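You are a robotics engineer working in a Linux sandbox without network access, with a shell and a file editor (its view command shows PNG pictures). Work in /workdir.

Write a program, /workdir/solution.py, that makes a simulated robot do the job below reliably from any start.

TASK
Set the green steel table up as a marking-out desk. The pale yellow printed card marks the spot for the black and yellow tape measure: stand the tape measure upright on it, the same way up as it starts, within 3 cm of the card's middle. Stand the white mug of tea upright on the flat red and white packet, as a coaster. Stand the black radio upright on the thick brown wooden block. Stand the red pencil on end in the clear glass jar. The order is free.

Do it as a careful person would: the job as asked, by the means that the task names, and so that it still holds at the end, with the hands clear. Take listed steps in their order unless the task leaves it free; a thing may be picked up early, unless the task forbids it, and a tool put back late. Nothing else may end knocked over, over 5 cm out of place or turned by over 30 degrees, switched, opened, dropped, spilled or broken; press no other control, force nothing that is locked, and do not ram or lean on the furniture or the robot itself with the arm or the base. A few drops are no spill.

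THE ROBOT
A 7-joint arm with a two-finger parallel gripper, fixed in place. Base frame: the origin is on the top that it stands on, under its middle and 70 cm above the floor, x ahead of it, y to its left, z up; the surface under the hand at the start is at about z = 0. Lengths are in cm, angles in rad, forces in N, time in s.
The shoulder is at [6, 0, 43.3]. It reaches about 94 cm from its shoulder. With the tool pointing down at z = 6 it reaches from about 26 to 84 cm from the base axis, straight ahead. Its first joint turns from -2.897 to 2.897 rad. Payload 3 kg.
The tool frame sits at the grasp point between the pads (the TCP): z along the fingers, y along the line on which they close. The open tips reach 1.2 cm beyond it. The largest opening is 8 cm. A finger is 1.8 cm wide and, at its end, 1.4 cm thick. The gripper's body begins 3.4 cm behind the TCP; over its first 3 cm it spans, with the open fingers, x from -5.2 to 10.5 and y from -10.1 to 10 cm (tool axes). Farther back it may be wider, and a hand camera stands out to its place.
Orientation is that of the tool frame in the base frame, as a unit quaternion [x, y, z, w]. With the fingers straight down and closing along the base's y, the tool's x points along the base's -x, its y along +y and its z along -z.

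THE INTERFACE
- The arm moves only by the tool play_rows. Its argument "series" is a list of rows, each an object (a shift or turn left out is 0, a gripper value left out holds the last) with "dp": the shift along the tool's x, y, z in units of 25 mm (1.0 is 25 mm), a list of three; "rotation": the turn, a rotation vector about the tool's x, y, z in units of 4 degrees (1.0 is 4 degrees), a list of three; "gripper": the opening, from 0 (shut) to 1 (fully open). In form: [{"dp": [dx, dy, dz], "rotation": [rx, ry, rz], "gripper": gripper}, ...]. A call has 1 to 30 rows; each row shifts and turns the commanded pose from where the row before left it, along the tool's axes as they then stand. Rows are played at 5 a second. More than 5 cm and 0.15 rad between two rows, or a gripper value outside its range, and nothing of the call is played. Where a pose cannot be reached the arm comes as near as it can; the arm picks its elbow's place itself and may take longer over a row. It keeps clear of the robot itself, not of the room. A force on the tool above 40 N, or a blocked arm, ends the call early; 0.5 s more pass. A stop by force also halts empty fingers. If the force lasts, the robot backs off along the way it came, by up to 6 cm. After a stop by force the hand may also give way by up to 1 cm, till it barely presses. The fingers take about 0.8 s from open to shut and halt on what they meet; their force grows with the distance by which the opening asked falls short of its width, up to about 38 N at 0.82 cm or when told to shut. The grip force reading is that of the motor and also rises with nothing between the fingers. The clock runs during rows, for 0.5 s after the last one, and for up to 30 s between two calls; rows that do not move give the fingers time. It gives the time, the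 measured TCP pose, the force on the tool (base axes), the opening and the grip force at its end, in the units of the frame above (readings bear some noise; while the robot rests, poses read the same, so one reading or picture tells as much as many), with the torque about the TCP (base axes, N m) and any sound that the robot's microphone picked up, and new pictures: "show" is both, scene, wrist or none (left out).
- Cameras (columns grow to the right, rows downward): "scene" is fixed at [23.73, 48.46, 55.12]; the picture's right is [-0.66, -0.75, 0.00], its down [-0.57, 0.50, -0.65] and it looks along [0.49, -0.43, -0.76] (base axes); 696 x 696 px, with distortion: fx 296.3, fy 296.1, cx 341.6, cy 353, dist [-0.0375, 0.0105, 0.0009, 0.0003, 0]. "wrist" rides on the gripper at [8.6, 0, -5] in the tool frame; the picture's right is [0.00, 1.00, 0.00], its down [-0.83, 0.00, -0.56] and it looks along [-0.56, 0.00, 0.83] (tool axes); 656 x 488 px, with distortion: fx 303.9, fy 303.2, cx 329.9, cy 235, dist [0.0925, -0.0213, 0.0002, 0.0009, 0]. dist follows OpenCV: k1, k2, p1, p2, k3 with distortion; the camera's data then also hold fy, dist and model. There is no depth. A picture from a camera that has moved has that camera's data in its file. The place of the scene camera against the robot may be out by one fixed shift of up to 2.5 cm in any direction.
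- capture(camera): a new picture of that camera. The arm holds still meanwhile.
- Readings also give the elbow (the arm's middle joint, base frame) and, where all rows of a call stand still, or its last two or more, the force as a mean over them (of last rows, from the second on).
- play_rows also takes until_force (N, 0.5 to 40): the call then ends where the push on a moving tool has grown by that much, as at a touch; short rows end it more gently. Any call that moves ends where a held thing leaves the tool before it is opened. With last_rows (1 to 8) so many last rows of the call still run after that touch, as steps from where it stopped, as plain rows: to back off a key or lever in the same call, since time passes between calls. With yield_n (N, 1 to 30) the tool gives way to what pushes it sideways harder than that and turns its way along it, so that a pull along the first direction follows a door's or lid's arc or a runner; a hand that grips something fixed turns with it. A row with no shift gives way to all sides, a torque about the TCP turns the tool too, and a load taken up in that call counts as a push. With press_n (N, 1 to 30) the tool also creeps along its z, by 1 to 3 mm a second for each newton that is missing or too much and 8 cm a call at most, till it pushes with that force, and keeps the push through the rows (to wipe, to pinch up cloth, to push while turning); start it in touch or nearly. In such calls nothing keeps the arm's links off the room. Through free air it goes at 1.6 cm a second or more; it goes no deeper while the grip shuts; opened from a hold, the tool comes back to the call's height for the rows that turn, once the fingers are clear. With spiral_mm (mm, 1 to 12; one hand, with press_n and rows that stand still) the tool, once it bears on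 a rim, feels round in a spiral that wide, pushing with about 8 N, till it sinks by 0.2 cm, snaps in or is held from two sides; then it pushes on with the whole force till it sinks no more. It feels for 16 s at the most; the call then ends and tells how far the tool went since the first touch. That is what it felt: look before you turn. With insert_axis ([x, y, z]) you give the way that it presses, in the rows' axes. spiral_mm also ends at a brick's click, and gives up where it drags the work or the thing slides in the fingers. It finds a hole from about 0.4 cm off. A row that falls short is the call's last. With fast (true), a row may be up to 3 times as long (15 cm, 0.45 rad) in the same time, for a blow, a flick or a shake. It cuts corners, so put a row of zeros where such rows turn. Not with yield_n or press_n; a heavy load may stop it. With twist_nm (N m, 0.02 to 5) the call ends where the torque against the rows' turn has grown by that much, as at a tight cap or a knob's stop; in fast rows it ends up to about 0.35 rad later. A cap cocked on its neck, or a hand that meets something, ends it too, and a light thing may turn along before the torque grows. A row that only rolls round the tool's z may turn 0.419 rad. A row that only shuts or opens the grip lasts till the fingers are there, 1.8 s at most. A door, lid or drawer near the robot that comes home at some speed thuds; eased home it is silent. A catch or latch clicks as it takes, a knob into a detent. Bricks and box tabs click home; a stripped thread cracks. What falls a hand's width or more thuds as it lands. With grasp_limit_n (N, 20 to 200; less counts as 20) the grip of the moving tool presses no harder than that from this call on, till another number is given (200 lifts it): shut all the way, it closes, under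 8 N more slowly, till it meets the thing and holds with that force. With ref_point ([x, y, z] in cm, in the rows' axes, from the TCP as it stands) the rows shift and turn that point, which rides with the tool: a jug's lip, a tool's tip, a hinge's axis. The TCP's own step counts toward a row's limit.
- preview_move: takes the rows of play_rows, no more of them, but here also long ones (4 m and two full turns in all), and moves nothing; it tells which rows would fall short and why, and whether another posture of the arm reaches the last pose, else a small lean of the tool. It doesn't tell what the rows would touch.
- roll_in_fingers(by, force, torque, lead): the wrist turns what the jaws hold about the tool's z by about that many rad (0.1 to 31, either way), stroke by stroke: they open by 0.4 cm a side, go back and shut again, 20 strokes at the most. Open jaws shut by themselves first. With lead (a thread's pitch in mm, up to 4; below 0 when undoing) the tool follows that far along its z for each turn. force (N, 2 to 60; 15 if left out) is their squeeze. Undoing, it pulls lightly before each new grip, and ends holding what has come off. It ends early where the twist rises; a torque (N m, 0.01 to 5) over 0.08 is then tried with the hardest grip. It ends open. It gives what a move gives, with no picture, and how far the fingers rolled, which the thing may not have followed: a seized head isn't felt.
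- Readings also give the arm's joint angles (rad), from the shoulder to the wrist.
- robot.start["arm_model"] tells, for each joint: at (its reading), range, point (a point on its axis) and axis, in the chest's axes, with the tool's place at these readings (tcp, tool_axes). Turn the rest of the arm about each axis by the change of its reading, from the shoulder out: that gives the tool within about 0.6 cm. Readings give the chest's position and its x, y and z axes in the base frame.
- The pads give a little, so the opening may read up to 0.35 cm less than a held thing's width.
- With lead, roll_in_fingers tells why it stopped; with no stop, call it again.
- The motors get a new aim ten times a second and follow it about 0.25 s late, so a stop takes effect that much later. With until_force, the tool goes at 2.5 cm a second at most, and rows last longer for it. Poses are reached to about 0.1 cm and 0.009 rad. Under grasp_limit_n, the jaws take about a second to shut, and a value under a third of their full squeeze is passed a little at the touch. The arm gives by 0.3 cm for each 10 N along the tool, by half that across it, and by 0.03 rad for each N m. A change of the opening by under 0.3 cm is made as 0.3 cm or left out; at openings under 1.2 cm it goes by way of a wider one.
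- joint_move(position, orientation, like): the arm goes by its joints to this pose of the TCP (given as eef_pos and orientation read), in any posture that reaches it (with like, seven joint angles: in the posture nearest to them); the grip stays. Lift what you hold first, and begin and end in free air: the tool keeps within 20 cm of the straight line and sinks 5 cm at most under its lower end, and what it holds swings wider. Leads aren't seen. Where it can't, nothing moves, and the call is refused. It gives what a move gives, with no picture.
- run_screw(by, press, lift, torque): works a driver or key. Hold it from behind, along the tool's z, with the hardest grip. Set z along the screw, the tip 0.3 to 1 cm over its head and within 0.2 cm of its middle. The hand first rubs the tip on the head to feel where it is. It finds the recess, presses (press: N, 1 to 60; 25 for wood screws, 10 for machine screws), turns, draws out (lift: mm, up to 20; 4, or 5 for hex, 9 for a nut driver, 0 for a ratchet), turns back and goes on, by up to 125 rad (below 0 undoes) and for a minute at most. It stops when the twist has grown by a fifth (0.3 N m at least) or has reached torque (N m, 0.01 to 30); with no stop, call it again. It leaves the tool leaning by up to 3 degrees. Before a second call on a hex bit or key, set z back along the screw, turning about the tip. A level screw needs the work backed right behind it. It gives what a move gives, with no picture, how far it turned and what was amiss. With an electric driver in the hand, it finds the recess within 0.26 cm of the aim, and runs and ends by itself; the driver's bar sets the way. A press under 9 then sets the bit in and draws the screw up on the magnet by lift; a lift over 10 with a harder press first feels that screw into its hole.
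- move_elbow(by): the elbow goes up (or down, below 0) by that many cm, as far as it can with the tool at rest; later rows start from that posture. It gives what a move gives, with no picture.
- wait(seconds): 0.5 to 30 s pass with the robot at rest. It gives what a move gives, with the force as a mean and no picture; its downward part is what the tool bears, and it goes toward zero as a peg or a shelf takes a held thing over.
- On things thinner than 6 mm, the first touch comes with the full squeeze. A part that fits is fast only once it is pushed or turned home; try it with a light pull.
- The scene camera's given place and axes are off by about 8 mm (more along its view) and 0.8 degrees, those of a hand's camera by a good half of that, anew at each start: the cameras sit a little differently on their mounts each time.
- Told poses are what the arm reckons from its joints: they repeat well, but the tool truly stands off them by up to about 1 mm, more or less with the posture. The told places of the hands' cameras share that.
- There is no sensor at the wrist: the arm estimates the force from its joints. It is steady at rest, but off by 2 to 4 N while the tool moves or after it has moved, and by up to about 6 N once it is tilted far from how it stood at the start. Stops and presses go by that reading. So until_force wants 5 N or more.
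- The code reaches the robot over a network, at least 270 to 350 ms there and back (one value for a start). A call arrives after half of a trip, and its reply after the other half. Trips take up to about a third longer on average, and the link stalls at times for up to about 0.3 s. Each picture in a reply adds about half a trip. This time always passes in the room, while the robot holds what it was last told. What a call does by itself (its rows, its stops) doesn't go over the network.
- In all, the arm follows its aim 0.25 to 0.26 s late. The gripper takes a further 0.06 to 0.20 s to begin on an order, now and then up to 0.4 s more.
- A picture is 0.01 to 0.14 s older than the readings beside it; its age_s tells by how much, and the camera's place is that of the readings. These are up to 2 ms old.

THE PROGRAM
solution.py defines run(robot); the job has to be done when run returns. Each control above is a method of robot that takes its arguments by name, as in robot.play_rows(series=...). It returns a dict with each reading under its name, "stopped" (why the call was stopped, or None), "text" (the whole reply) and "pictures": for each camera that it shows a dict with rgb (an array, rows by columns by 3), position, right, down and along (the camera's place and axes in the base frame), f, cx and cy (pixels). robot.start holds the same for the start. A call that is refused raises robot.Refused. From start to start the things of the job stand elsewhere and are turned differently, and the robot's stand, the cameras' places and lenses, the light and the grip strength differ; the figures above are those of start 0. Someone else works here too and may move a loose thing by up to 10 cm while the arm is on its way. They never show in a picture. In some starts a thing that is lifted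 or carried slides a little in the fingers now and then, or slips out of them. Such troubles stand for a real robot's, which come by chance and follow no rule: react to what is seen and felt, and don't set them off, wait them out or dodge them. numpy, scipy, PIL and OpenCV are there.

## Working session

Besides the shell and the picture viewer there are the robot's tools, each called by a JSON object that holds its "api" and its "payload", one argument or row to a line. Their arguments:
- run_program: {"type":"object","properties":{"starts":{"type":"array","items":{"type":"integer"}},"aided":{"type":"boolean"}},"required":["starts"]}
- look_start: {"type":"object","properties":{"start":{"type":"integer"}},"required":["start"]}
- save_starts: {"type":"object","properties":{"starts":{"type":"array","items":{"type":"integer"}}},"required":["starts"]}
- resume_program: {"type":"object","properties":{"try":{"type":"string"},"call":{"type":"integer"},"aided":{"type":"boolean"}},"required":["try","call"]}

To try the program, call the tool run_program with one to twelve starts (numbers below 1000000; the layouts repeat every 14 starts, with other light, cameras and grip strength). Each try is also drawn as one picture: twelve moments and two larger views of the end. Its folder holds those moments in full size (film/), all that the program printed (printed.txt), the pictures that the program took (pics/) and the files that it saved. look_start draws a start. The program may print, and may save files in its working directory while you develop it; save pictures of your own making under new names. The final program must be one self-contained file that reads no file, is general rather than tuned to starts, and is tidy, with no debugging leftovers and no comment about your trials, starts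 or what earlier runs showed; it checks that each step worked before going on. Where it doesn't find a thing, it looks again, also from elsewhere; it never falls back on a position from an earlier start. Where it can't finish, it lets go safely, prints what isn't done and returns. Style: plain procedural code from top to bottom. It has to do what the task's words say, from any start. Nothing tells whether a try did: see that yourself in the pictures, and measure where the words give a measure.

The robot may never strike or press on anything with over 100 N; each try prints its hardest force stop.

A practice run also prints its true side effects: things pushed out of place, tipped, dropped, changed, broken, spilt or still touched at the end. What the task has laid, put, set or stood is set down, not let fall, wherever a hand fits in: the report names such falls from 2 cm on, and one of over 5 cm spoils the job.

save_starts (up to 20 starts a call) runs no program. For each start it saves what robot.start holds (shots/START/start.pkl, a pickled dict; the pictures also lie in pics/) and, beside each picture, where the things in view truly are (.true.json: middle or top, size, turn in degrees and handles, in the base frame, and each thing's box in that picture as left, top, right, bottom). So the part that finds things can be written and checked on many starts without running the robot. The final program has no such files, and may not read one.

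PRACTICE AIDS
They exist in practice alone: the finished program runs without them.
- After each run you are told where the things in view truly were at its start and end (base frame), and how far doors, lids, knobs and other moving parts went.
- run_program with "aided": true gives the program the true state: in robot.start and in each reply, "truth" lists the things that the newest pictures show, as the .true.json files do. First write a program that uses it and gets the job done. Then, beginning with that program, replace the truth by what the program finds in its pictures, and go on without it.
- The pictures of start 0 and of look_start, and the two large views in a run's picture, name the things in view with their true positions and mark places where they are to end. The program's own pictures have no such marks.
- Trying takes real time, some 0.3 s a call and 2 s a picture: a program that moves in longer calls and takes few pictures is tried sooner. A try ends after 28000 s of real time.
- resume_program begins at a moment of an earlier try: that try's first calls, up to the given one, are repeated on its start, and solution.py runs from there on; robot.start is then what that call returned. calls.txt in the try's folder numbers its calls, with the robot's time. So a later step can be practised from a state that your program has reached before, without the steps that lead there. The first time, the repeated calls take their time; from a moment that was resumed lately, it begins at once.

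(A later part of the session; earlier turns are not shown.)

```bash
cd /workdir && awk '/PLAN pencil/{p=1} /PLAN mug/{p=0} p' runs/027_start178/dev.txt | sed 's/ q \[.*\]//; s/ F \[[^]]*\]//' | cut -c1-130 | grep -v 'joint 0' | head -64
```

```text
PLAN pencil->jar c5.2 g[4.4 0.  1.4] ax[-0.  0. -1.] lift11 place(66.5 -15.2 10.3 y55)
   #38 play_ 14  t132 [53.03, -17.29, 10.39] gap 2.9
   #39 play_ 1 both t133 [53.01, -17.28, 10.39] gap 2.9
  track pencil sure q1.00 s1.86 (51.7 -21.6 0.0 y73)
   #40 play_ 8  t137 [53.0, -17.35, 5.56] gap 2.9
   #41 play_ 1 both t138 [53.0, -17.36, 5.58] gap 2.9
  track pencil sure q1.00 s1.59 (51.7 -21.7 0.0 y73)
   #42 play_ 7  t141 [52.97, -17.41, 1.39] gap 2.9
   #43 play_ 1 both t142 [52.97, -17.41, 1.41] gap 2.9
  LOCATE pencil True (49.6 -28.5 0.0 y73)
  track pencil sure q0.71 s1.31 (49.6 -28.5 0.0 y73)
PICK pencil False
JOB pencil try 1 in_place False cpu 68
   #44 play_ 20  t162 [52.96, -17.48, 40.03] gap 2.9
PLAN pencil->jar c4.5 g[4.6 0.  1.5] ax[-0.17  0.   -0.98] lift11 place(66.7 -15.3 10.5 y90)
   #47 play_ 14  t168 [51.14, -23.37, 10.46] gap 2.9
   #48 play_ 1 both t169 [51.14, -23.36, 10.49] gap 2.9
  LOCATE pencil True (51.7 -21.5 0.0 y73)
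  track pencil sure q0.61 s1.06 (51.7 -21.5 0.0 y73)
PICK pencil False
JOB pencil try 2 in_place False cpu 83
   #49 play_ 16  t188 [51.52, -21.94, 40.06] gap 2.9
PLAN pencil->jar c5.1 g[4.4 0.  1.4] ax[-0.  0. -1.] lift11 place(66.5 -15.2 10.3 y55)
   #52 play_ 14  t193 [53.05, -17.32, 10.34] gap 2.9
   #53 play_ 1 both t194 [53.05, -17.33, 10.36] gap 2.9
  track pencil sure q1.00 s1.88 (51.7 -21.6 0.0 y73)
   #54 play_ 8  t198 [52.97, -17.37, 5.57] gap 2.9
   #55 play_ 1 both t199 [52.97, -17.37, 5.59] gap 2.9
  track pencil sure q1.00 s1.56 (51.6 -21.6 0.0 y73)
   #56 play_ 7  t202 [53.0, -17.45, 1.41] gap 2.9
   #57 play_ 1 both t203 [52.99, -17.45, 1.43] gap 2.9
  LOCATE pencil True (49.7 -28.2 0.0 y73)
  track pencil sure q0.70 s1.30 (49.7 -28.2 0.0 y73)
PICK pencil False
JOB pencil try 3 in_place False cpu 98
   #58 play_ 20  t223 [53.02, -17.39, 40.05] gap 2.9
PLAN pencil->jar c4.2 g[4.6 0.  1.5] ax[-0.17  0.   -0.98] lift11 place(66.7 -15.3 10.5 y90)
   #61 play_ 14  t229 [51.28, -23.07, 10.44] gap 2.9
   #62 play_ 1 both t230 [51.29, -23.04, 10.47] gap 2.9
  LOCATE pencil True (51.7 -21.5 0.0 y73)
  track pencil sure q0.66 s1.11 (51.7 -21.5 0.0 y73)
PICK pencil False
JOB pencil try 4 in_place False cpu 113
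   #63 play_ 16  t247 [51.65, -21.64, 40.01] gap 2.9
PLAN pencil->jar c5.2 g[4.4 0.  1.4] ax[-0.  0. -1.] lift11 place(66.5 -15.2 10.3 y55)
   #66 play_ 14  t252 [53.01, -17.33, 10.4] gap 2.9
   #67 play_ 1 both t253 [53.01, -17.34, 10.42] gap 2.9
  track pencil sure q1.00 s1.88 (51.7 -21.6 0.0 y73)
   #68 play_ 8  t257 [53.0, -17.4, 5.56] gap 2.9
   #69 play_ 1 both t258 [53.0, -17.4, 5.58] gap 2.9
  track pencil sure q1.00 s1.56 (51.7 -21.6 0.0 y73)
   #70 play_ 7  t261 [52.92, -17.45, 1.42] gap 2.9
   #71 play_ 1 both t262 [52.93, -17.44, 1.43] gap 2.9
  LOCATE pencil True (49.6 -28.4 0.0 y73)
  track pencil sure q0.67 s1.33 (49.6 -28.4 0.0 y73)
PICK pencil False
JOB pencil try 5 in_place False cpu 126
   #72 play_ 20  t281 [52.95, -17.38, 40.02] gap 2.9
PLAN pencil->jar c4.3 g[4.6 0.  1.5] ax[-0.17  0.   -0.98] lift11 place(66.7 -15.3 10.5 y90)
   #75 play_ 14  t286 [51.18, -23.21, 10.44] gap 2.9
   #76 play_ 1 both t287 [51.19, -23.22, 10.48] gap 2.9
  LOCATE pencil True (51.7 -21.5 0.0 y73)
  track pencil sure q0.63 s1.11 (51.7 -21.5 0.0 y73)
PICK pencil False
```

```bash
cd /workdir && cat mk.sh && wc -l src/*.py && cat src/70_job.py
```

```text
#!/bin/bash
cd /workdir/src; P=$(ls [0-8]*.py); [ "$1" = final ] || P="$P dev_log.py"; ../build.sh $P; python3 -m pyflakes ../solution.py 2>/dev/null; python3 -c "import ast;ast.parse(open('../solution.py').read())"; wc -l ../solution.py
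    8 src/00_head.py
   52 src/10_geometry.py
  205 src/20_camera.py
  179 src/25_shapes.py
  161 src/27_track.py
  181 src/30_arm.py
  306 src/40_plan.py
  106 src/50_move.py
   96 src/60_look.py
  203 src/70_job.py
   70 src/aided_main.py
   52 src/dev_log.py
    6 src/x_main.py
    7 src/x_rel.py
   20 src/x_slide.py
 1652 total
# ---------------------------------------------------------------------------
# The jobs
# ---------------------------------------------------------------------------

HELD_GAP = {"mug": (0.25, 1.9), "tape": (2.6, 3.7), "pencil": (0.6, 1.6), "radio": (0.6, 1.6)}
MOST_TRIES = 12
BALKED = []


def whole_way(plan):
    """Poses from over the thing to its goal, few enough for one preview."""
    low = swing(plan, np.linspace(0, plan["step"], 9), plan["low"]) if plan["step"] else []
    high = swing(plan, np.linspace(plan["step"], 1, 9), plan["lift"])
    return [*way_out(plan["start"])[-2::-1], *low, *high, plan["place"]]


def choose_plan(robot, plans):
    """Takes the hand to the station of the best plan that the robot can follow, and gives that plan."""
    for _ in range(6):
        plans = [plan for plan in plans if not any(near(plan["start"], pose, 0.5, 0.05) for pose in BALKED)]
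        if not plans or not rise(robot):
            break
        if jump(robot, way_out(plans[0]["start"])[-1]):
            for plan in [plan for plan in plans if plan["grasp"] is plans[0]["grasp"]][:3]:
                if in_reach(robot, whole_way(plan)):
                    return plan
        BALKED.append(plans[0]["start"])
    return None


def is_pinched(name):
    return NOW["reply"]["finger_gap"] > HELD_GAP[name][0]


def is_pressed(plan):
    return plan["name"] == "pencil" and not plan["lift"]


def pick_up(robot, plan, slack):
    """Comes down on the thing, watching whether it stays where it was, and grips it; true if it is in the fingers."""
    name, before = plan["name"], dict(THINGS)
    arrived = go(robot, way_out(plan["start"])[3:1:-1], gap=0.0 if is_pressed(plan) else OPENING[name])
    for corner in (1, 0, None):
        if not arrived:
            BALKED.append(plan["start"])
            return False
        look(robot, name)
        if name not in SURE or name in moved(before, 1.2) or moved(before, slack):
            return False
        if corner is not None:
            pose = way_out(THINGS[name] @ plan["grasp"])[corner]
            arrived = go(robot, [raised(pose, 0.8 * is_pressed(plan))], 6, until_force=12)
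    if is_pressed(plan):
        return go(robot, [THINGS[name] @ plan["grasp"]], 0.6)
    NOW["unladen"] = NOW["reply"]["contact_force"][2]
    if set_gap(robot, 0.0) < HELD_GAP[name][1] and (is_pinched(name) or name == "radio"):
        return True
    set_gap(robot, OPENING[name])
    SURE.discard(name)
    return False


def still_held(robot, plan):
    """Whether the thing is still in the hand; shut fingers may bear the radio, which weight or sight then shows."""
    name = plan["name"]
    pose = NOW["tool"] @ np.linalg.inv(plan["grasp"])
    held = is_pinched(name) or is_pressed(plan) or name == "radio" and (
        NOW["unladen"] - NOW["reply"]["contact_force"][2] > 6
        or fit(name, pose, take_views(robot, "wrist"), {})[1] > 0.5)
    if held:
        THINGS[name] = pose
    return held


def is_there(target, slack):
    return target in (None, "card", *SURE) or slack > 2


def carry_along(robot, plan, begin, end, height, slack):
    """Takes the held thing along a part of its way; true if it is still in the hand and nothing else has moved."""
    before = dict(THINGS)
    pieces = eased(lambda shares: swing(plan, begin + shares * (end - begin), height), 12 if height else 4)
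    if not (go(robot, swing(plan, np.array([begin]), height), 6) and still_held(robot, plan)
            and travel(robot, pieces) and still_held(robot, plan)):
        return False
    look(robot, plan["target"], held=plan["name"])
    return not moved(before, slack) - {plan["name"]} and is_there(plan["target"], slack)


def has_slid(robot, plan):
    """Dips the thing toward the table, which it meets only if it has slid in the fingers; it is then to be set down."""
    if not (is_pinched(plan["name"]) and feel_down(robot, LOW - 0.7, 7)):
        return False
    pose = NOW["tool"] @ np.linalg.inv(plan["grasp"])
    pose = raised(pose, plan["low"] - LOW - apply(pose, SURFACE[plan["name"]])[:, 2].min())
    plan.update(grasp=np.linalg.inv(pose) @ NOW["tool"], target=None)
    return True


def carry(robot, plan, slack):
    """Takes the held thing to its goal, checking the grip and the target on the way; true once it rests there."""
    name, target, before = plan["name"], plan["target"], dict(THINGS)
    plan["start"] = NOW["aim"]
    in_sight = [share for share, pose in zip(SHARES, swing(plan, SHARES, plan["low"]))
                if target and share <= plan["step"]
                and sight_from(pose, target, {**THINGS, name: pose @ np.linalg.inv(plan["grasp"])}) > 0.5]
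    halts = sorted({0.0, *in_sight[-1:], plan["step"]})
    if not all(carry_along(robot, plan, begin, end, plan["low"], slack) for begin, end in zip(halts, halts[1:])):
        return False
    if not plan["lift"]:
        return True
    if target and plan["step"] and has_slid(robot, plan):
        return False
    if not carry_along(robot, plan, plan["step"], 1, plan["lift"], slack):
        return False
    offset = shift(*(THINGS[target] - before[target])[:3, 3]) if target else np.eye(4)
    place, over = offset @ plan["place"], offset @ NOW["aim"]
    if not go(robot, [over, raised(place, min(2.2, over[2, 3] - place[2, 3]))], 8, until_force=8):
        return False
    if not (feel_down(robot, NOW["aim"][2, 3] - place[2, 3] + 1.3, 7) and (name == "radio" or is_pinched(name))):
        SURE.discard(target)
        return False
    THINGS[name] = NOW["tool"] @ np.linalg.inv(plan["grasp"])
    look(robot, target, held=name)
    return target not in moved(before, 1.5) and (target != "jar" or is_there(target, slack))


def let_go(robot, name):
    """Opens the fingers round a thing that rests on something and draws back, anew and a little aside if they catch."""
    if name == "radio":
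        # Pads that still bear some of its weight would drag its bar along.
        feel_down(robot, 1.2, 11)
    rest = NOW["aim"]
    set_gap(robot, OPENING[name])
    for aside in (1.0, -1.0, 1.8, -1.8, 0.0):
        if go(robot, way_out(NOW["aim"])[1:2], 6, until_force=7):
            return
        feel_down(robot, NOW["aim"][2, 3] - rest[2, 3] + 0.4, 15)
        go(robot, [shift(*aside * rest[:2, 1], NOW["aim"][2, 3] - rest[2, 3]) @ rest], 3, until_force=15)


def plan_anew(plan, origin, onward):
    """A new way for the thing in the hand: on to its target if that is safe, else down onto a clear spot."""
    name, target = plan["name"], plan["target"]
    here = [dict(plan, start=NOW["aim"], joints=np.array(NOW["reply"]["joint angles"]), cost=0.0)]
    plans = plan_carry(here, THINGS, target) if onward and target in SURE else []
    if not plans:
        plans = plan_carry(here, THINGS, None, [(origin, 4.0), *free_spots(name, THINGS, (0.0,))], not plan["lift"])
    return plans[0] if plans else None


def do_job(robot, name, tries):
    """One try at a job: it ends with an empty hand, and with a look at where the thing now is."""
    target = TARGET[name]
    if not (find(robot, target) and find(robot, name)) or in_place(name):
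        return
    plan = choose_plan(robot, plan_job(name, THINGS)) or choose_plan(robot, plan_detour(name, THINGS))
    slack = 1.2 if tries < 5 else 3.0
    if plan is None:
        SURE.discard(name)
    if plan is None or not pick_up(robot, plan, slack):
        return
    origin, rests = THINGS[name], carry(robot, plan, slack)
    for again in range(4):
        new = not rests and still_held(robot, plan) and plan_anew(plan, origin, again < 2)
        if not new:
            break
        plan, rests = new, carry(robot, new, slack)
    if rests or name == "radio" or not plan["lift"] or still_held(robot, plan):
        for _ in range(12):
            rests = rests or NOW["aim"][2, 3] < plan["grasp"][2, 3] or feel_down(robot, 4.5, 7)
        let_go(robot, name)
        THINGS[name] = plan["goal"]
    else:
        THINGS[name] = grounded(NOW["tool"] @ np.linalg.inv(plan["grasp"]))
    FACING.pop(name, None)
    SURE.clear()
    if find(robot, name) and name == "tape":
        SURE.discard(target)
        find(robot, target)


def run(robot):
    for memory in (NOW, THINGS, SURE, FACING, BALKED):
        memory.clear()
    load_arm(robot.start)
    take_note(robot.start, tool_pose(robot.start))
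    survey(robot)
    tries = dict.fromkeys(TARGET, 0)
    while True:
        todo = tuple(name for name in TARGET if name in THINGS and TARGET[name] in THINGS and tries[name] < MOST_TRIES)
        if all(in_place(name) for name in todo):
            todo = tuple(name for name in todo if find(robot, TARGET[name]) and find(robot, name))
        todo = tuple(name for name in todo if not in_place(name))
        if not todo:
            break
        name = min(plan_order(todo, THINGS, {})[1], key=lambda name: tries[name] // 6)
        tries[name] += 1
        do_job(robot, name, tries[name])
    rise(robot)
    for name, target in TARGET.items():
        if not (name in SURE and in_place(name)):
            print(f"Not done: the {name} is not seen standing in its place at the {target}.")
```

```bash
cd /workdir && cat src/00_head.py src/10_geometry.py src/20_camera.py
```

```text
"""Sets a table up as a marking-out desk: radio on block, mug on packet, tape measure on card, pencil in jar."""

from itertools import combinations, product

import cv2
import numpy as np
from scipy.optimize import least_squares
from scipy.spatial.transform import Rotation
# ---------------------------------------------------------------------------
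# Poses are 4 x 4 matrices; lengths are in cm and angles in rad.
# ---------------------------------------------------------------------------

def shift(x=0.0, y=0.0, z=0.0):
    pose = np.eye(4)
    pose[:3, 3] = x, y, z
    return pose


def turn(x=0.0, y=0.0, z=0.0):
    pose = np.eye(4)
    pose[:3, :3] = Rotation.from_rotvec([x, y, z]).as_matrix()
    return pose


def apply(pose, points):
    return np.asarray(points, float) @ np.swapaxes(pose[..., :3, :3], -1, -2) + pose[..., None, :3, 3]


def wrap(angle):
    return (angle + np.pi) % (2 * np.pi) - np.pi


def rotation_between(a, b):
    """The rotation vector from pose a to pose b, in a's axes."""
    return Rotation.from_matrix(np.swapaxes(a[..., :3, :3], -1, -2) @ b[..., :3, :3]).as_rotvec()


def near(a, b, distance, angle):
    return np.linalg.norm(a[:3, 3] - b[:3, 3]) < distance and np.linalg.norm(rotation_between(a, b)) < angle


def heading(pose, axis=0):
    return np.arctan2(pose[..., 1, axis], pose[..., 0, axis])


def grounded(pose):
    """The pose of a thing set level on the table under where it is."""
    return shift(*pose[:2, 3]) @ turn(z=heading(pose, 1) - np.pi / 2)


def lattice(xs, ys, zs):
    return np.stack(np.meshgrid(xs, ys, zs, indexing="ij"), -1).reshape(-1, 3).astype(float)


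def ring(size, z, count=24):
    angle = np.arange(count) * 2 * np.pi / count
    return np.stack([size * np.cos(angle), size * np.sin(angle), np.full(count, float(z))], 1)


DOWN = turn(y=np.pi)
# ---------------------------------------------------------------------------
# Pictures, and how the cameras truly sit on their mounts
# ---------------------------------------------------------------------------

# The shift and turn of the hand camera, those of the scene camera, and the reading errors of two wrist joints.
MOUNT = np.zeros(14)

# What is known of the table: its colour to each camera with the weight of that estimate, its outline and its clutter.
TABLE = {}
GREEN_PAINT = np.array([4.8, 0.07, 0.3, 1.0])

# The map of the table: its first corner, its number of cells and their size.
CORNER, CELLS, CELL = np.array([-20.0, -105.0]), (540, 840), 0.25


def mount_effect(camera, pose, reply):
    """The matrix that makes of MOUNT the shift and the turn of this camera, in its own axes."""
    if camera == "scene":
        return np.eye(6, 14, 6)
    _, points, axes = forward(np.array([reply["joint angles"]], float))
    twists = np.array([np.cross(axes[0, 4:6], pose[:3, 3] - points[0, 4]), axes[0, 4:6]]) @ pose[:3, :3]
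    return np.hstack([np.eye(6, 12), np.hstack(twists).T])


def camera_pose(view, mount=MOUNT):
    error = view["effect"] @ mount
    return view["pose"] @ shift(*error[:3]) @ turn(*error[3:])


def projection(view):
    return view["lens"] @ np.linalg.inv(camera_pose(view))[:3]


def project(matrix, points):
    """Pixels and depths of points."""
    seen = points @ matrix[:, :3].T + matrix[:, 3]
    return seen[..., :2] / np.maximum(seen[..., 2:], 1.0), seen[..., 2]


def paint(image, matrix, points, value, margin=0):
    """Fills the outline of the convex body round the points."""
    pixels, depth = project(matrix, points)
    if (depth > 1).sum() > 2:
        hull = cv2.convexHull(np.round(pixels[depth > 1] * 8).astype(np.int32))
        cv2.fillConvexPoly(image, hull, value, shift=3)
        if margin:
            cv2.polylines(image, [hull], True, value, 2 * margin, shift=3)


def robot_bodies(reply, camera):
    """Convex bodies that cover the parts of the robot that the camera may see."""
    tool, gap = tool_pose(reply), reply["finger_gap"]
    finger = [lattice((-0.95, 0.95), (gap / 2, gap / 2 + 1.5), (1.2, -1.5)),
              np.vstack([lattice((-1, 1), (gap / 2, gap / 2 + 1.9), (-1.0,)),
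                         lattice((-1.2, 1.2), (gap / 2, gap / 2 + 3.6), (-3.6,))])]
    bodies = [apply(tool, part * (1, side, 1)) for part in finger for side in (1, -1)]
    if camera == "scene":
        joints = np.array([reply["joint angles"]], float)
        middles, radii = arm_balls(joints)
        middles, radii = [*middles[0], ARM["shoulder"], (6, 0, 10)], [*radii, 11, 10]
        ball = np.vstack([ring(np.cos(angle), np.sin(angle), 10) for angle in np.linspace(-1.3, 1.3, 5)])
        balls = [middle + 1.2 * size * ball for middle, size in zip(middles, radii)]
        bodies += [np.vstack(pair) for pair in zip(balls, balls[1:])] + [apply(tool, PALM * (1.15, 1.15, 1))]
    return bodies


def read_view(camera, reply):
    """A picture without distortion, in log colours (lightness, redness, yellowness) relative to the table's."""
    picture = reply["pictures"][camera]
    lens = np.array([[picture["f"], 0, picture["cx"]], [0, picture.get("fy", picture["f"]), picture["cy"]], [0, 0, 1]])
    pose = shift(*picture["position"])
    pose[:3, :3] = Rotation.from_matrix(np.array([picture["right"], picture["down"], picture["along"]]).T).as_matrix()
    rgb = np.asarray(picture["rgb"], np.float32)
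    maps = cv2.initUndistortRectifyMap(lens, np.array(picture.get("dist", np.zeros(5)), float), None, lens,
                                       rgb.shape[1::-1], cv2.CV_32FC1)
    level = np.log(cv2.remap(cv2.GaussianBlur(rgb, (0, 0), 0.6), *maps, cv2.INTER_LINEAR) + 8)
    colour = level @ np.float32([[1 / 3, 1, 0.5], [1 / 3, -1, 0.5], [1 / 3, 0, -1]])
    # What is burnt out to white is lighter than the picture can tell.
    colour[..., 0] += 2.5 * np.maximum(colour[..., 0] - 5.45, 0)
    free = cv2.erode(cv2.remap(np.ones(rgb.shape[:2], np.uint8), *maps, cv2.INTER_NEAREST), np.ones((3, 3)))
    view = dict(camera=camera, lens=lens, pose=pose, effect=mount_effect(camera, pose, reply), tool=tool_pose(reply))
    for body in robot_bodies(reply, camera):
        paint(free, projection(view), body, 0, 4)
    table = np.zeros_like(free)
    paint(table, projection(view), table_points(), 1)
    samples = colour[::4, ::4][(free & table)[::4, ::4] > 0]
    return dict(view, free=free, colour=colour - table_colour(camera, samples, pose[2, 3]).astype(np.float32))


def table_colour(camera, samples, height):
    """The table's colour in a picture: its hue is a mean over all pictures, its lightness follows the exposure."""
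    known = TABLE[camera]
    colour, hue_spread = known[:3], 0.05 if known[3] > 1 else 0.09
    for _ in range(8):
        weight = np.exp(-0.5 * (((samples - colour) / (0.2, hue_spread, hue_spread)) ** 2).sum(1))
        colour = (weight @ samples + 10 * known[:3]) / (weight.sum() + 10)
    area = weight.sum() * (height / 80) ** 2
    TABLE[camera] = np.append(np.average([known[:3], colour], 0, (known[3], area)), known[3] + area)
    return np.append(colour[0], TABLE[camera][1:3])


def table_points():
    """Points all over the table top, as far as it is known."""
    corners = TABLE["outline"]
    edge = np.vstack([np.linspace(a, b, 12) for a, b in zip(corners, np.roll(corners, 1, 0))])
    middle = corners.mean(0)
    return np.pad(np.vstack([middle + share * (edge - middle) for share in (1, 0.7, 0.4)]), ((0, 0), (0, 1)))


def table_cells(margin):
    """The table top on the map at half its resolution, widened by the margin."""
    cells = np.zeros((CELLS[0] // 2, CELLS[1] // 2), np.uint8)
    corners = ((TABLE["outline"] - CORNER)[:, ::-1] / (2 * CELL)).astype(np.int32)
    cv2.fillConvexPoly(cells, corners, 1)
    cv2.polylines(cells, [corners], True, int(margin > 0), int(abs(margin) / CELL))
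    return cells


def outline_table(views):
    """Outlines the table: the largest patch of its paint, and those nearby that the hand camera saw more than once."""
    sharp = np.array([sharpness(view, 4) > 1 for view in views])
    hits = sharp * [from_above(view, bare_table(view).astype(np.float32), step=4) for view in views]
    seen = sharp * [from_above(view, view["free"].astype(np.float32), step=4) for view in views]
    twice = sum(hit for hit, view in zip(hits, views) if view["camera"] == "wrist") > 1.5
    painted, certain = (cv2.morphologyEx(cells.astype(np.uint8), cv2.MORPH_OPEN, np.ones((5, 5))) for cells in
                        (hits.sum(0) > 0.5 * seen.sum(0) + 0.2, twice & (hits.sum(0) > 0.75 * seen.sum(0))))
    if painted.any():
        parts = cv2.connectedComponents(painted)[1]
        largest = (parts == 1 + np.bincount(parts.ravel())[1:].argmax()).astype(np.uint8)
        cells = np.argwhere(largest | certain & cv2.dilate(largest, np.ones((41, 41))))
        TABLE["outline"] = cv2.convexHull(cell_places(4 * cells).astype(np.float32))[:, 0].astype(float)


def cell_places(cells):
    return CORNER + CELL * np.asarray(cells, float)


def from_above(view, image, height=0.0, step=1):
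    """The image as it falls on the level plane at the given height, in the map's cells (rows x, columns y)."""
    cell = CELL * step
    plane = np.array([[0, cell, CORNER[0]], [cell, 0, CORNER[1]], [0, 0, height], [0, 0, 1]])
    matrix, size = projection(view) @ plane, (CELLS[1] // step, CELLS[0] // step)
    flat = cv2.warpPerspective(image, matrix, size, flags=cv2.INTER_LINEAR | cv2.WARP_INVERSE_MAP)
    flat[matrix[2, 0] * np.arange(size[0]) + matrix[2, 1] * np.arange(size[1])[:, None] + matrix[2, 2] < 2] = 0
    return flat


def sharpness(view, step=1):
    """For each cell of the map, about how many pixels the view spends on a centimetre there."""
    eye = camera_pose(view)[:3, 3]
    x, y = (CORNER[k] + CELL * step * np.arange(CELLS[k] // step, dtype=np.float32) - eye[k] for k in (0, 1))
    return (view["lens"][0, 0] * eye[2] / (x[:, None] ** 2 + y ** 2 + eye[2] ** 2)).astype(np.float32)


def bare_table(view):
    """Where the picture shows the table's paint."""
    alike = ((view["colour"] / np.float32([0.16, 0.07, 0.055])) ** 2).sum(2) < 7
    return cv2.medianBlur((alike & (view["free"] > 0)).astype(np.uint8), 5)


def blotches(view):
    """The fine pattern of the table's paint from above, and where it is seen."""
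    seen = from_above(view, cv2.erode(bare_table(view), np.ones((5, 5))).astype(np.float32)) > 0.99
    seen = (seen & (sharpness(view) > 1.7)).astype(np.float32)
    flat = from_above(view, view["colour"] @ np.float32([0.5, 1, 0])) * seen
    fine, coarse = (cv2.GaussianBlur(flat, (0, 0), size) / (cv2.GaussianBlur(seen, (0, 0), size) + 1e-3)
                    for size in (1, 6))
    return (fine - coarse) * seen, seen


def match_blotches(first, second, search, half=14):
    """Pairs of places at which two views show the same patch of the table."""
    both = cv2.blur(first[1] * second[1], (2 * half + 1, 2 * half + 1), borderType=cv2.BORDER_CONSTANT)
    wide, pairs = half + search, []
    for i, j in np.argwhere(both[wide:-wide:half, wide:-wide:half] > 0.97) * half + wide:
        alike = cv2.matchTemplate(second[0][i - wide:i + wide + 1, j - wide:j + wide + 1],
                                  first[0][i - half:i + half + 1, j - half:j + half + 1], cv2.TM_CCOEFF_NORMED)
        a, b = np.unravel_index(alike.argmax(), alike.shape)
        if alike[a, b] > 0.72 and 0 < a < 2 * search and 0 < b < 2 * search:
            finer = [(low - high) / (2 * (low + high - 2 * top) - 1e-9)
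                     for low, top, high in (alike[a - 1:a + 2, b], alike[a, b - 1:b + 2])]
            pairs.append([(i, j), (i + a - search + finer[0], j + b - search + finer[1])])
    return cell_places(np.reshape(pairs, (-1, 2, 2)))


def calibrate(views):
    """Corrects the cameras' mounts so that all views agree on the blotches of the table's paint."""
    for search in (18, 8):
        flats, poses, links = [blotches(view) for view in views], [camera_pose(view) for view in views], []
        for i, j in combinations(range(len(views)), 2):
            if "wrist" in (views[i]["camera"], views[j]["camera"]):
                places = np.pad(match_blotches(flats[i], flats[j], search), ((0, 0), (0, 0), (0, 1)))
                links.append([(k, apply(np.linalg.inv(poses[k]), places[:, side])) for side, k in enumerate((i, j))])

        def mismatch(mount):
            eyes = [camera_pose(view, mount) for view in views]
            errors = [mount * np.repeat([0.1, 5, 0.03, 2, 30], (3, 3, 3, 3, 2))]
            for link in links:
                rays = [(eyes[k][:3, 3], directions @ eyes[k][:3, :3].T) for k, directions in link]
                first, second = (eye[:2] - ray[:, :2] * eye[2] / ray[:, 2:] for eye, ray in rays)
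                errors.append((first - second).ravel())
            return np.concatenate(errors)

        MOUNT[:] = least_squares(mismatch, MOUNT, loss="cauchy", f_scale=search / 60,
                                 x_scale=np.repeat([1, 0.02, 1, 0.02], (3, 3, 3, 5))).x
```

```bash
cd /workdir && cat src/25_shapes.py src/27_track.py
```

```text
# ---------------------------------------------------------------------------
# Finding things
# ---------------------------------------------------------------------------

def box(x, y, low, high, bevel=0.0):
    """The corners of a box with these half sizes and heights, its edges rounded by the bevel."""
    cuts = bevel * np.array([*(1 - np.eye(3)), *(0.3 + 0.7 * np.eye(3))]) if bevel else np.zeros((1, 3))
    corners = [lattice((-1, 1), (-1, 1), (-1, 1)) * (np.array([x, y, (high - low) / 2]) - cut) for cut in cuts]
    return np.vstack(corners) + (0, 0, (high + low) / 2)


DOME = [(-3.4, 0), (3.4, 0)] + [(3.4 * np.cos(a), 3.2 + 3.4 * np.sin(a)) for a in np.linspace(0, np.pi, 11)]
MUG_HANDLE = np.array([(4.9, 0, 8.1), (6, 0, 8), (6.9, 0, 7), (7.1, 0, 5.7),
                       (6.8, 0, 4.4), (5.9, 0, 3.1), (4.9, 0, 2.6)])

# The convex body by which each thing is known, in its own frame, and the smaller parts that stand out from it.
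BODY = {
    "radio": box(12.8, 4.2, 0.9, 15.55, 1.6),
    "block": box(14, 7, 0, 6),
    "packet": box(5.5, 5.5, 0, 2.5),
    "mug": np.vstack([ring(3.65, 0), ring(4.05, 9.55)]),
    "tape": np.array([(x, y, z) for x, z in DOME for y in (-1.6, 1.6)]),
    "card": box(6.35, 3.8, 0, 0.1),
    "pencil": box(5.5, 0.65, 0, 0.8, 0.25),
    "jar": ring(3.17, 0.3),
}
PARTS = {"radio": box(9.6, 0.7, 15, 19.1), "mug": box(1.9, 0.8, 2, 8.6) + (5.7, 0, 0),
         "jar": np.vstack([ring(3.5, 0), ring(3.5, 9)])}
FAINT = ("card", "jar")
PLATE = lattice(np.linspace(-20.5, 16, 6), np.linspace(-15, 22.5, 6), (0, 10.3))


def likeness(view, name):
    """How well each pixel's colour suits the thing, from -1 to 1."""
    if name not in view:
        light, red, yellow = np.moveaxis(view["colour"], 2, 0)
        is_grey = np.minimum((-0.13 - yellow) / 0.05, (0.1 - red) / 0.04)
        is_black = np.minimum((-0.158 - yellow - 0.19 * light) / 0.075, (0.12 - red) / 0.04)
        is_tea = np.minimum((red - 0.06) / 0.04, (-0.5 - light) / 0.2)
        is_yellow = np.minimum((yellow - 0.15) / 0.07, (0.25 - red) / 0.05)
        rules = {
            "radio": np.minimum(is_black, (0.38 - light) / 0.12),
            "block": np.minimum.reduce([(red - 0.1 - 0.4 * np.clip(yellow, -0.15, 0.03)) / 0.04, (0.33 - red) / 0.05,
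                                        (0.16 - yellow) / 0.05]),
            "packet": np.maximum(is_grey, (red - 0.24) / 0.1),
            "mug": np.maximum(is_grey, is_tea),
            "tape": np.maximum(np.minimum(is_black, -light / 0.12), is_yellow),
            "card": np.minimum((light - 0.24) / 0.18, (0.09 - red) / 0.04),
            "pencil": (red - 0.32) / 0.12,
            "jar": np.minimum.reduce([(-0.13 - yellow - 0.08 * light) / 0.04, (0.45 - np.abs(light + 0.05)) / 0.1,
                                      (0.01 - red) / 0.03]),
        }
        for key, rule in rules.items():
            view[key] = cv2.morphologyEx(np.clip(rule, -1, 1).astype(np.float32), cv2.MORPH_CLOSE, np.ones((3, 3)))
    return view[name]


def pixel_values(image, pixels):
    pixels = np.clip(pixels, -9, 9999).astype(np.float32)
    return cv2.remap(image, pixels.reshape(len(pixels), -1, 2), None, cv2.INTER_LINEAR).reshape(pixels.shape[:-1])


def unhidden(view, name, things, bottom):
    """The pixels in which neither the robot nor another thing may hide a thing that stands at that height."""
    free, matrix = view["free"].copy(), projection(view)
    paint(free, matrix, PLATE, 0, 2)
    for other, pose in things.items():
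        if other != name and (name, other) != ("pencil", "jar"):
            for body in (apply(pose, shapes[other]) for shapes in (BODY, PARTS) if other in shapes):
                if body[:, 2].max() > bottom + 0.3:
                    paint(free, matrix, body, 0, 2)
    return free.astype(np.float32)


def outline(matrix, body, count=64):
    """Points along the outline of a convex body as a camera sees it, and the outward ways in the picture."""
    pixels, depth = project(matrix, body)
    body, pixels = body[depth > 1.5], pixels[depth > 1.5]
    if len(body) < 4:
        return np.zeros((0, 3)), np.zeros((0, 2))
    first = cv2.convexHull(pixels.astype(np.float32), returnPoints=False)[:, 0]
    second = np.roll(first, -1)
    ends = np.append(0, np.cumsum(np.linalg.norm(body[second] - body[first], axis=1)))
    side, share = np.divmod(np.interp((np.arange(count) + 0.5) / count * ends[-1], ends, np.arange(len(ends))), 1)
    first, second = first[side.astype(int)], second[side.astype(int)]
    way = pixels[second] - pixels[first]
    way = way[:, ::-1] * (1, -1) / np.maximum(np.linalg.norm(way, axis=1, keepdims=True), 1e-6)
    return body[first] + share[:, None] * (body[second] - body[first]), way


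def find_edges(view, free, name, pose, reach):
    """Seeks the edge across a thing's outline: points in sight, their ways and pixel sizes, offsets and strengths."""
    matrix = projection(view)
    points, ways = outline(matrix, apply(pose, BODY[name]))
    pixels, depth = project(matrix, points)
    if len(points):
        across = pixels[:, None] + np.arange(-4, 5, 2)[:, None] * ways[:, None]
        rays = camera_pose(view)[:3, 3] - points
        steep = rays[:, 2] / np.linalg.norm(rays, axis=1) > (0.45 if name in FAINT else 0.15)
        shown = steep & (pixel_values(free, across).min(1) > 0.9)
        points, ways, pixels, depth = points[shown], ways[shown], pixels[shown], depth[shown]
    if not len(points):
        return points, ways, depth, depth, depth
    size = depth / view["lens"][0, 0]
    step = np.clip(reach / size / 8, 1.0 if name == "jar" else 0.6, 4)
    across = pixels[:, None] + (np.arange(-11, 12) * step[:, None])[..., None] * ways[:, None]
    kernel = np.float32([[1, 1, 1, 0, -1, -1, -1]]) / 3
    drop = cv2.filter2D(pixel_values(likeness(view, name), across), -1, kernel)
    drop = (drop * cv2.erode(pixel_values(free, across), np.ones((1, 7))))[:, 3:-3]
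    best = np.argmax(drop * (1 - 0.4 * (np.arange(-8, 9) / 8) ** 2), 1)
    peak = np.maximum(drop - 0.6 * drop[np.arange(len(best)), best][:, None], 0)
    peak = peak * (np.abs(np.arange(17) - best[:, None]) < 3) + 1e-6
    offset = peak @ np.arange(-8, 9) / peak.sum(1) * step * size
    return points, ways, size, offset, drop[np.arange(len(best)), best]


def fit(name, pose, views, things):
    """Slides and turns the thing on its level to fit the views: its pose, how well it agrees, how much is in sight."""
    frees = [unhidden(view, name, things, pose[2, 3]) for view in views]
    for reach in (2.0, 1.2, 0.7, 0.5):
        normal, pull = 4 * np.eye(3), np.zeros(3)
        nudges = pose @ np.array([shift(x=0.01), shift(y=0.01), turn(z=0.0015)]) @ np.linalg.inv(pose)
        for view, free in zip(views, frees):
            points, ways, size, offset, strength = find_edges(view, free, name, pose, reach)
            slide = project(projection(view), apply(nudges, points))[0] - project(projection(view), points)[0]
            slope = (slide * ways).sum(2) * size / 0.01
            weight = np.clip(strength - 0.4, 0, 1) / (1 + (2.5 * offset / reach) ** 2) / (0.01 + size ** 2)
            normal += slope * weight @ slope.T
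            pull += slope * weight @ offset
        x, y, spin = np.clip(np.linalg.solve(normal, pull), -reach, reach)
        pose = pose @ shift(x, y) @ turn(z=0.0 if name in ("mug", "jar") else 0.15 * spin)
    return (pose, *agreement(name, pose, views, frees))


def agreement(name, pose, views, frees):
    """How well the views bear a pose out, from 0 to 1, and how many whole outlines they show together."""
    middle, score, total, sight = apply(pose, BODY[name]).mean(0), 0.0, 1e-9, 0.0
    for view, free in zip(views, frees):
        points, _, size, offset, strength = find_edges(view, free, name, pose, 0.6)
        if len(points):
            inner = project(projection(view), middle + np.array([0.4, 0.75])[:, None, None] * (points - middle))[0]
            shown, alike = pixel_values(free, inner), pixel_values(likeness(view, name), inner)
            filled = (1.7 + np.sum(shown * np.clip(alike + 0.6, 0, 1))) / (2 + shown.sum())
            edged = np.clip((strength - 0.2) / 0.5, 0, 1) * (np.abs(offset) < 0.25 + 1.5 * size)
            weight = 1 / (0.1 + size)
            score, total, sight = score + filled * weight @ edged, total + weight.sum(), sight + len(points) / 64
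    faint = name in FAINT or name == "mug" and pose[2, 3] > 1
    return score / total * (1.3 if faint else 1.0), sight


def candidates(name, views, things, bottom, within=None, count=4):
    """The places on the table where the colours seen from above best match the thing's footprint."""
    heights = np.linspace(*np.percentile(BODY[name][:, 2], (0, 100)), 11)[[1, 5, 8]] + bottom
    filled, seen = 0.0, 1e-3
    for view in views:
        free = unhidden(view, name, things, bottom)
        shown = np.array([from_above(view, free, z, 2) for z in heights])
        layers = [from_above(view, np.where(free > 0, likeness(view, name), 1), z, 2) for z in heights]
        weight = shown.mean(0) ** 3 * np.minimum(sharpness(view, 2), 6)
        filled, seen = filled + weight * np.where(shown > 0.5, layers, 1).min(0), seen + weight
    filled = (filled / (seen + 0.3)).astype(np.float32)
    middle, scores = 36, []
    yaws = np.arange(1 if name in ("mug", "jar") else 18) * np.pi / 18
    for yaw in yaws:
        corners = apply(turn(z=yaw), BODY[name])[:, 1::-1] / (2 * CELL) + middle
        inside = np.zeros((2 * middle + 1,) * 2, np.float32)
        cv2.fillConvexPoly(inside, cv2.convexHull(np.round(corners * 8).astype(np.int32)), 1, shift=3)
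        around = cv2.dilate(inside, np.ones((9, 9))) - cv2.dilate(inside, np.ones((3, 3)))
        inside = cv2.erode(inside, np.ones((1, 1) if name == "pencil" else (3, 3)))
        scores.append(cv2.filter2D(filled, -1, inside / inside.sum() - 0.7 * around / around.sum()))
    best, poses = np.max(scores, 0) * table_cells(11 if name in ("radio", "block") else 3), []
    if within:
        places = cell_places(2 * np.moveaxis(np.indices(best.shape), 0, 2))
        best *= np.linalg.norm(places - things[name][:2, 3], axis=2) < within
    while len(poses) < count and best.max() > 0.3:
        i, j = np.unravel_index(best.argmax(), best.shape)
        poses.append(shift(*cell_places((2 * i, 2 * j)), bottom) @ turn(z=yaws[np.argmax([s[i, j] for s in scores])]))
        cv2.circle(best, (int(j), int(i)), 8, 0, -1)
    return poses
# ---------------------------------------------------------------------------
# Keeping track of things
# ---------------------------------------------------------------------------

THINGS = {}
SURE = set()
FACING = {}
TIMBER = 2.8

# The packet's red band looks much like the pencil, and the end of a plank like the card.
STRICT = {"pencil": 0.8, "card": 1.15}


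def evidence(view, free, image, points):
    """An image's values at points of the room, and zero where they are out of sight."""
    pixels, depth = project(projection(view), points)
    return pixel_values(image, pixels) * pixel_values(free, pixels) * (depth > 2)


def settle(name, pose, views):
    """Notes a thing's place, the mug turned to where its handle is seen and the pencil with its bare tip at +x."""
    if name in ("mug", "pencil"):
        count = 120 if name == "mug" else 2
        turned = np.array([pose @ turn(z=2 * np.pi * k / count) for k in range(count)])
        score = 0.6 * FACING.get(name, np.zeros(count))
        for view in views:
            free = unhidden(view, name, THINGS, pose[2, 3])
            if name == "pencil":
                pale = np.clip(view["colour"] @ np.float32([1, 1, 0]) - 0.25, 0, 0.3) * (likeness(view, name) < -0.9)
                tips = apply(turned, lattice((5.6, 5.9, 6.2), (-0.15, 0.15), (0.4,)))
                score += evidence(view, free, pale, tips).sum(1)
            else:
                paint(free, projection(view), apply(pose, BODY["mug"]), 0, 1)
                handle = apply(turned, np.vstack([MUG_HANDLE + (0, side, 0) for side in (-0.45, 0.45)]))
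                beyond = apply(turned, (MUG_HANDLE - (4, 0, 5.4)) * 1.6 + (4, 0, 5.4))
                seen = (evidence(view, free, likeness(view, name), handle).sum(1)
                        - evidence(view, free, np.maximum(likeness(view, name), 0), beyond).sum(1))
                score += sum(np.roll(seen, k) * (3 - abs(k)) for k in range(-2, 3))
        pose, FACING[name] = turned[np.argmax(score)], np.roll(score, -np.argmax(score))
    THINGS[name] = pose
    SURE.add(name)


def level_under(name, pose, things):
    """The height of what lies under the thing's middle."""
    spot = np.array([pose[0, 3], pose[1, 3], 1.0])
    return max([TOP[other] for other in ("block", "packet") if name in TARGET and other in things
                and solid_distance(spot, SOLIDS[other], things[other]) < 0], default=0.0)


def standing_pencil(views):
    """The pencil's pose if the views show it standing in the jar, else None."""
    lows, highs = (apply(THINGS["jar"], lattice(*[np.arange(-size, size + 0.1, 0.6)] * 2, (z,)))
                   for size, z in ((2.4, 0.4), (4.2, 11.2)))
    lows, highs = np.repeat(lows, len(highs), 0), np.tile(highs, (len(lows), 1))
    points = lows[:, None] + np.linspace(0.1, 0.95, 9)[:, None] * (highs - lows)[:, None]
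    score = np.zeros(len(points))
    for view in views:
        red = np.maximum(likeness(view, "pencil"), 0)
        score += evidence(view, unhidden(view, "pencil", THINGS, 0.0), red, points).mean(1)
    best = np.argmax(score)
    if score[best] < 0.55:
        return None
    way = (highs[best] - lows[best]) / np.linalg.norm(highs[best] - lows[best])
    axis = np.cross((1, 0, 0), way)
    return shift(*lows[best] + 5.5 * way) @ turn(*axis / np.linalg.norm(axis) * np.arccos(way[0])) @ shift(z=-0.4)


def is_standing(name):
    return name == "pencil" and abs(THINGS[name][2, 0]) > 0.7


def locate(name, views, within=None, least=0.62):
    """Seeks the thing all over the table, or within that distance of its last place; true if it is found."""
    pose = standing_pencil(views) if name == "pencil" and "jar" in THINGS else None
    if pose is not None:
        THINGS[name] = pose
        SURE.update((name, "jar"))
        return True
    for level in (0.0, TOP["packet"], TOP["block"]) if name in TARGET else (0.0,):
        fits = [fit(name, pose, views, THINGS) for pose in candidates(name, views, THINGS, level, within)
                if level_under(name, pose, THINGS) == level and not (name in FAINT and is_taken(name, pose))]
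        fits = [(agreed * sight / (sight + 0.5), pose) for pose, agreed, sight in fits
                if agreed > max(least, STRICT.get(name, 0.0)) and sight > 0.55]
        if fits:
            pose = max(fits, key=lambda found: found[0])[1]
            if name not in THINGS or not near(pose, THINGS[name], 1.0, 0.2):
                FACING.pop(name, None)
            settle(name, pose, views)
            return True
    return False


def track(name, views, closely=True):
    """Checks the thing against new views, seeks it nearby if they disagree, and notes whether its place is sure."""
    if name == "jar" and in_place("pencil"):
        name = "pencil"
    if name not in THINGS or is_standing(name):
        if closely:
            SURE.discard(name)
            locate(name, views)
        return
    pose, agreed, sight = fit(name, THINGS[name], views, THINGS)
    if sight < (0.25 if closely else 0.6):
        return
    stays = near(pose, THINGS[name], 1.0, 0.2)
    if not closely and any(in_place(job) for job in TARGET if name in (job, TARGET[job])):
        # Stacked things blur into each other from afar: such a view only confirms them, or calls for a closer one.
        (SURE.add if stays and agreed > 0.52 else SURE.discard)(name)
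        return
    if not (stays and agreed > (0.9 if closely else 0.7)) and locate(name, views, 18.0, max(0.62, agreed + 0.08)):
        return
    if agreed > 0.52:
        SURE.add(name)
        if closely or not stays:
            settle(name, pose, views)
    elif agreed < 0.27 or closely and name != "jar":
        SURE.discard(name)


def moved(before, slack):
    """The things that are now seen farther than the slack from where they were."""
    return {name for name in THINGS if name not in before or not near(before[name], THINGS[name], slack, slack / 5)}


def in_place(name):
    """Whether the thing, where it was last seen, stands well on its target."""
    if name not in THINGS or TARGET[name] not in THINGS:
        return False
    local = np.linalg.inv(THINGS[TARGET[name]]) @ THINGS[name]
    if name == "pencil":
        return is_standing(name) and np.linalg.norm(local[:3, 3] - (0, 0, 5.7)) < 3.2
    if abs(local[2, 3] - TOP[TARGET[name]]) > 0.5:
        return False
    if name == "radio":
        return (np.abs(apply(local, lattice((-11, 11), (-3.3, 3.3), (0,)))[:, :2]) < (14, 7)).all()
    return np.linalg.norm(local[:2, 3]) < 2.2


def map_clutter(views):
    """Notes how far each cell of the map is from the loose timber that lies on the table."""
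    pale, seen = 0.0, 1e-3
    for view in views:
        free = unhidden(view, None, THINGS, -1.0)
        weight = from_above(view, free, TIMBER - 0.5, 2) * sharpness(view, 2) ** 2
        pale = pale + weight * from_above(view, (view["colour"][..., 0] > 0.24).astype(np.float32), TIMBER - 0.5, 2)
        seen = seen + weight
    pale = ((pale > 0.5 * seen) & (table_cells(-3) > 0)).astype(np.uint8)
    timber = pale & cv2.dilate(cv2.morphologyEx(pale, cv2.MORPH_OPEN, np.ones((7, 7))), np.ones((7, 7)))
    TABLE["clutter"] = 2 * CELL * cv2.distanceTransform(1 - timber, cv2.DIST_L2, 5)


def is_taken(name, pose):
    """Whether timber or another thing stands where the card or the jar seems to be."""
    allowed = ("pencil", "card", "tape" if name == "card" else "jar")
    return room_distance(raised(pose, 1.0)[:3, 3], THINGS, allowed) < 2.3


def clutter_distance(points):
    cells = np.round((points[..., :2] - CORNER) / (2 * CELL)).astype(int).clip(0, np.array(TABLE["clutter"].shape) - 1)
    return np.hypot(TABLE["clutter"][cells[..., 0], cells[..., 1]], np.maximum(points[..., 2] - TIMBER, 0))
```

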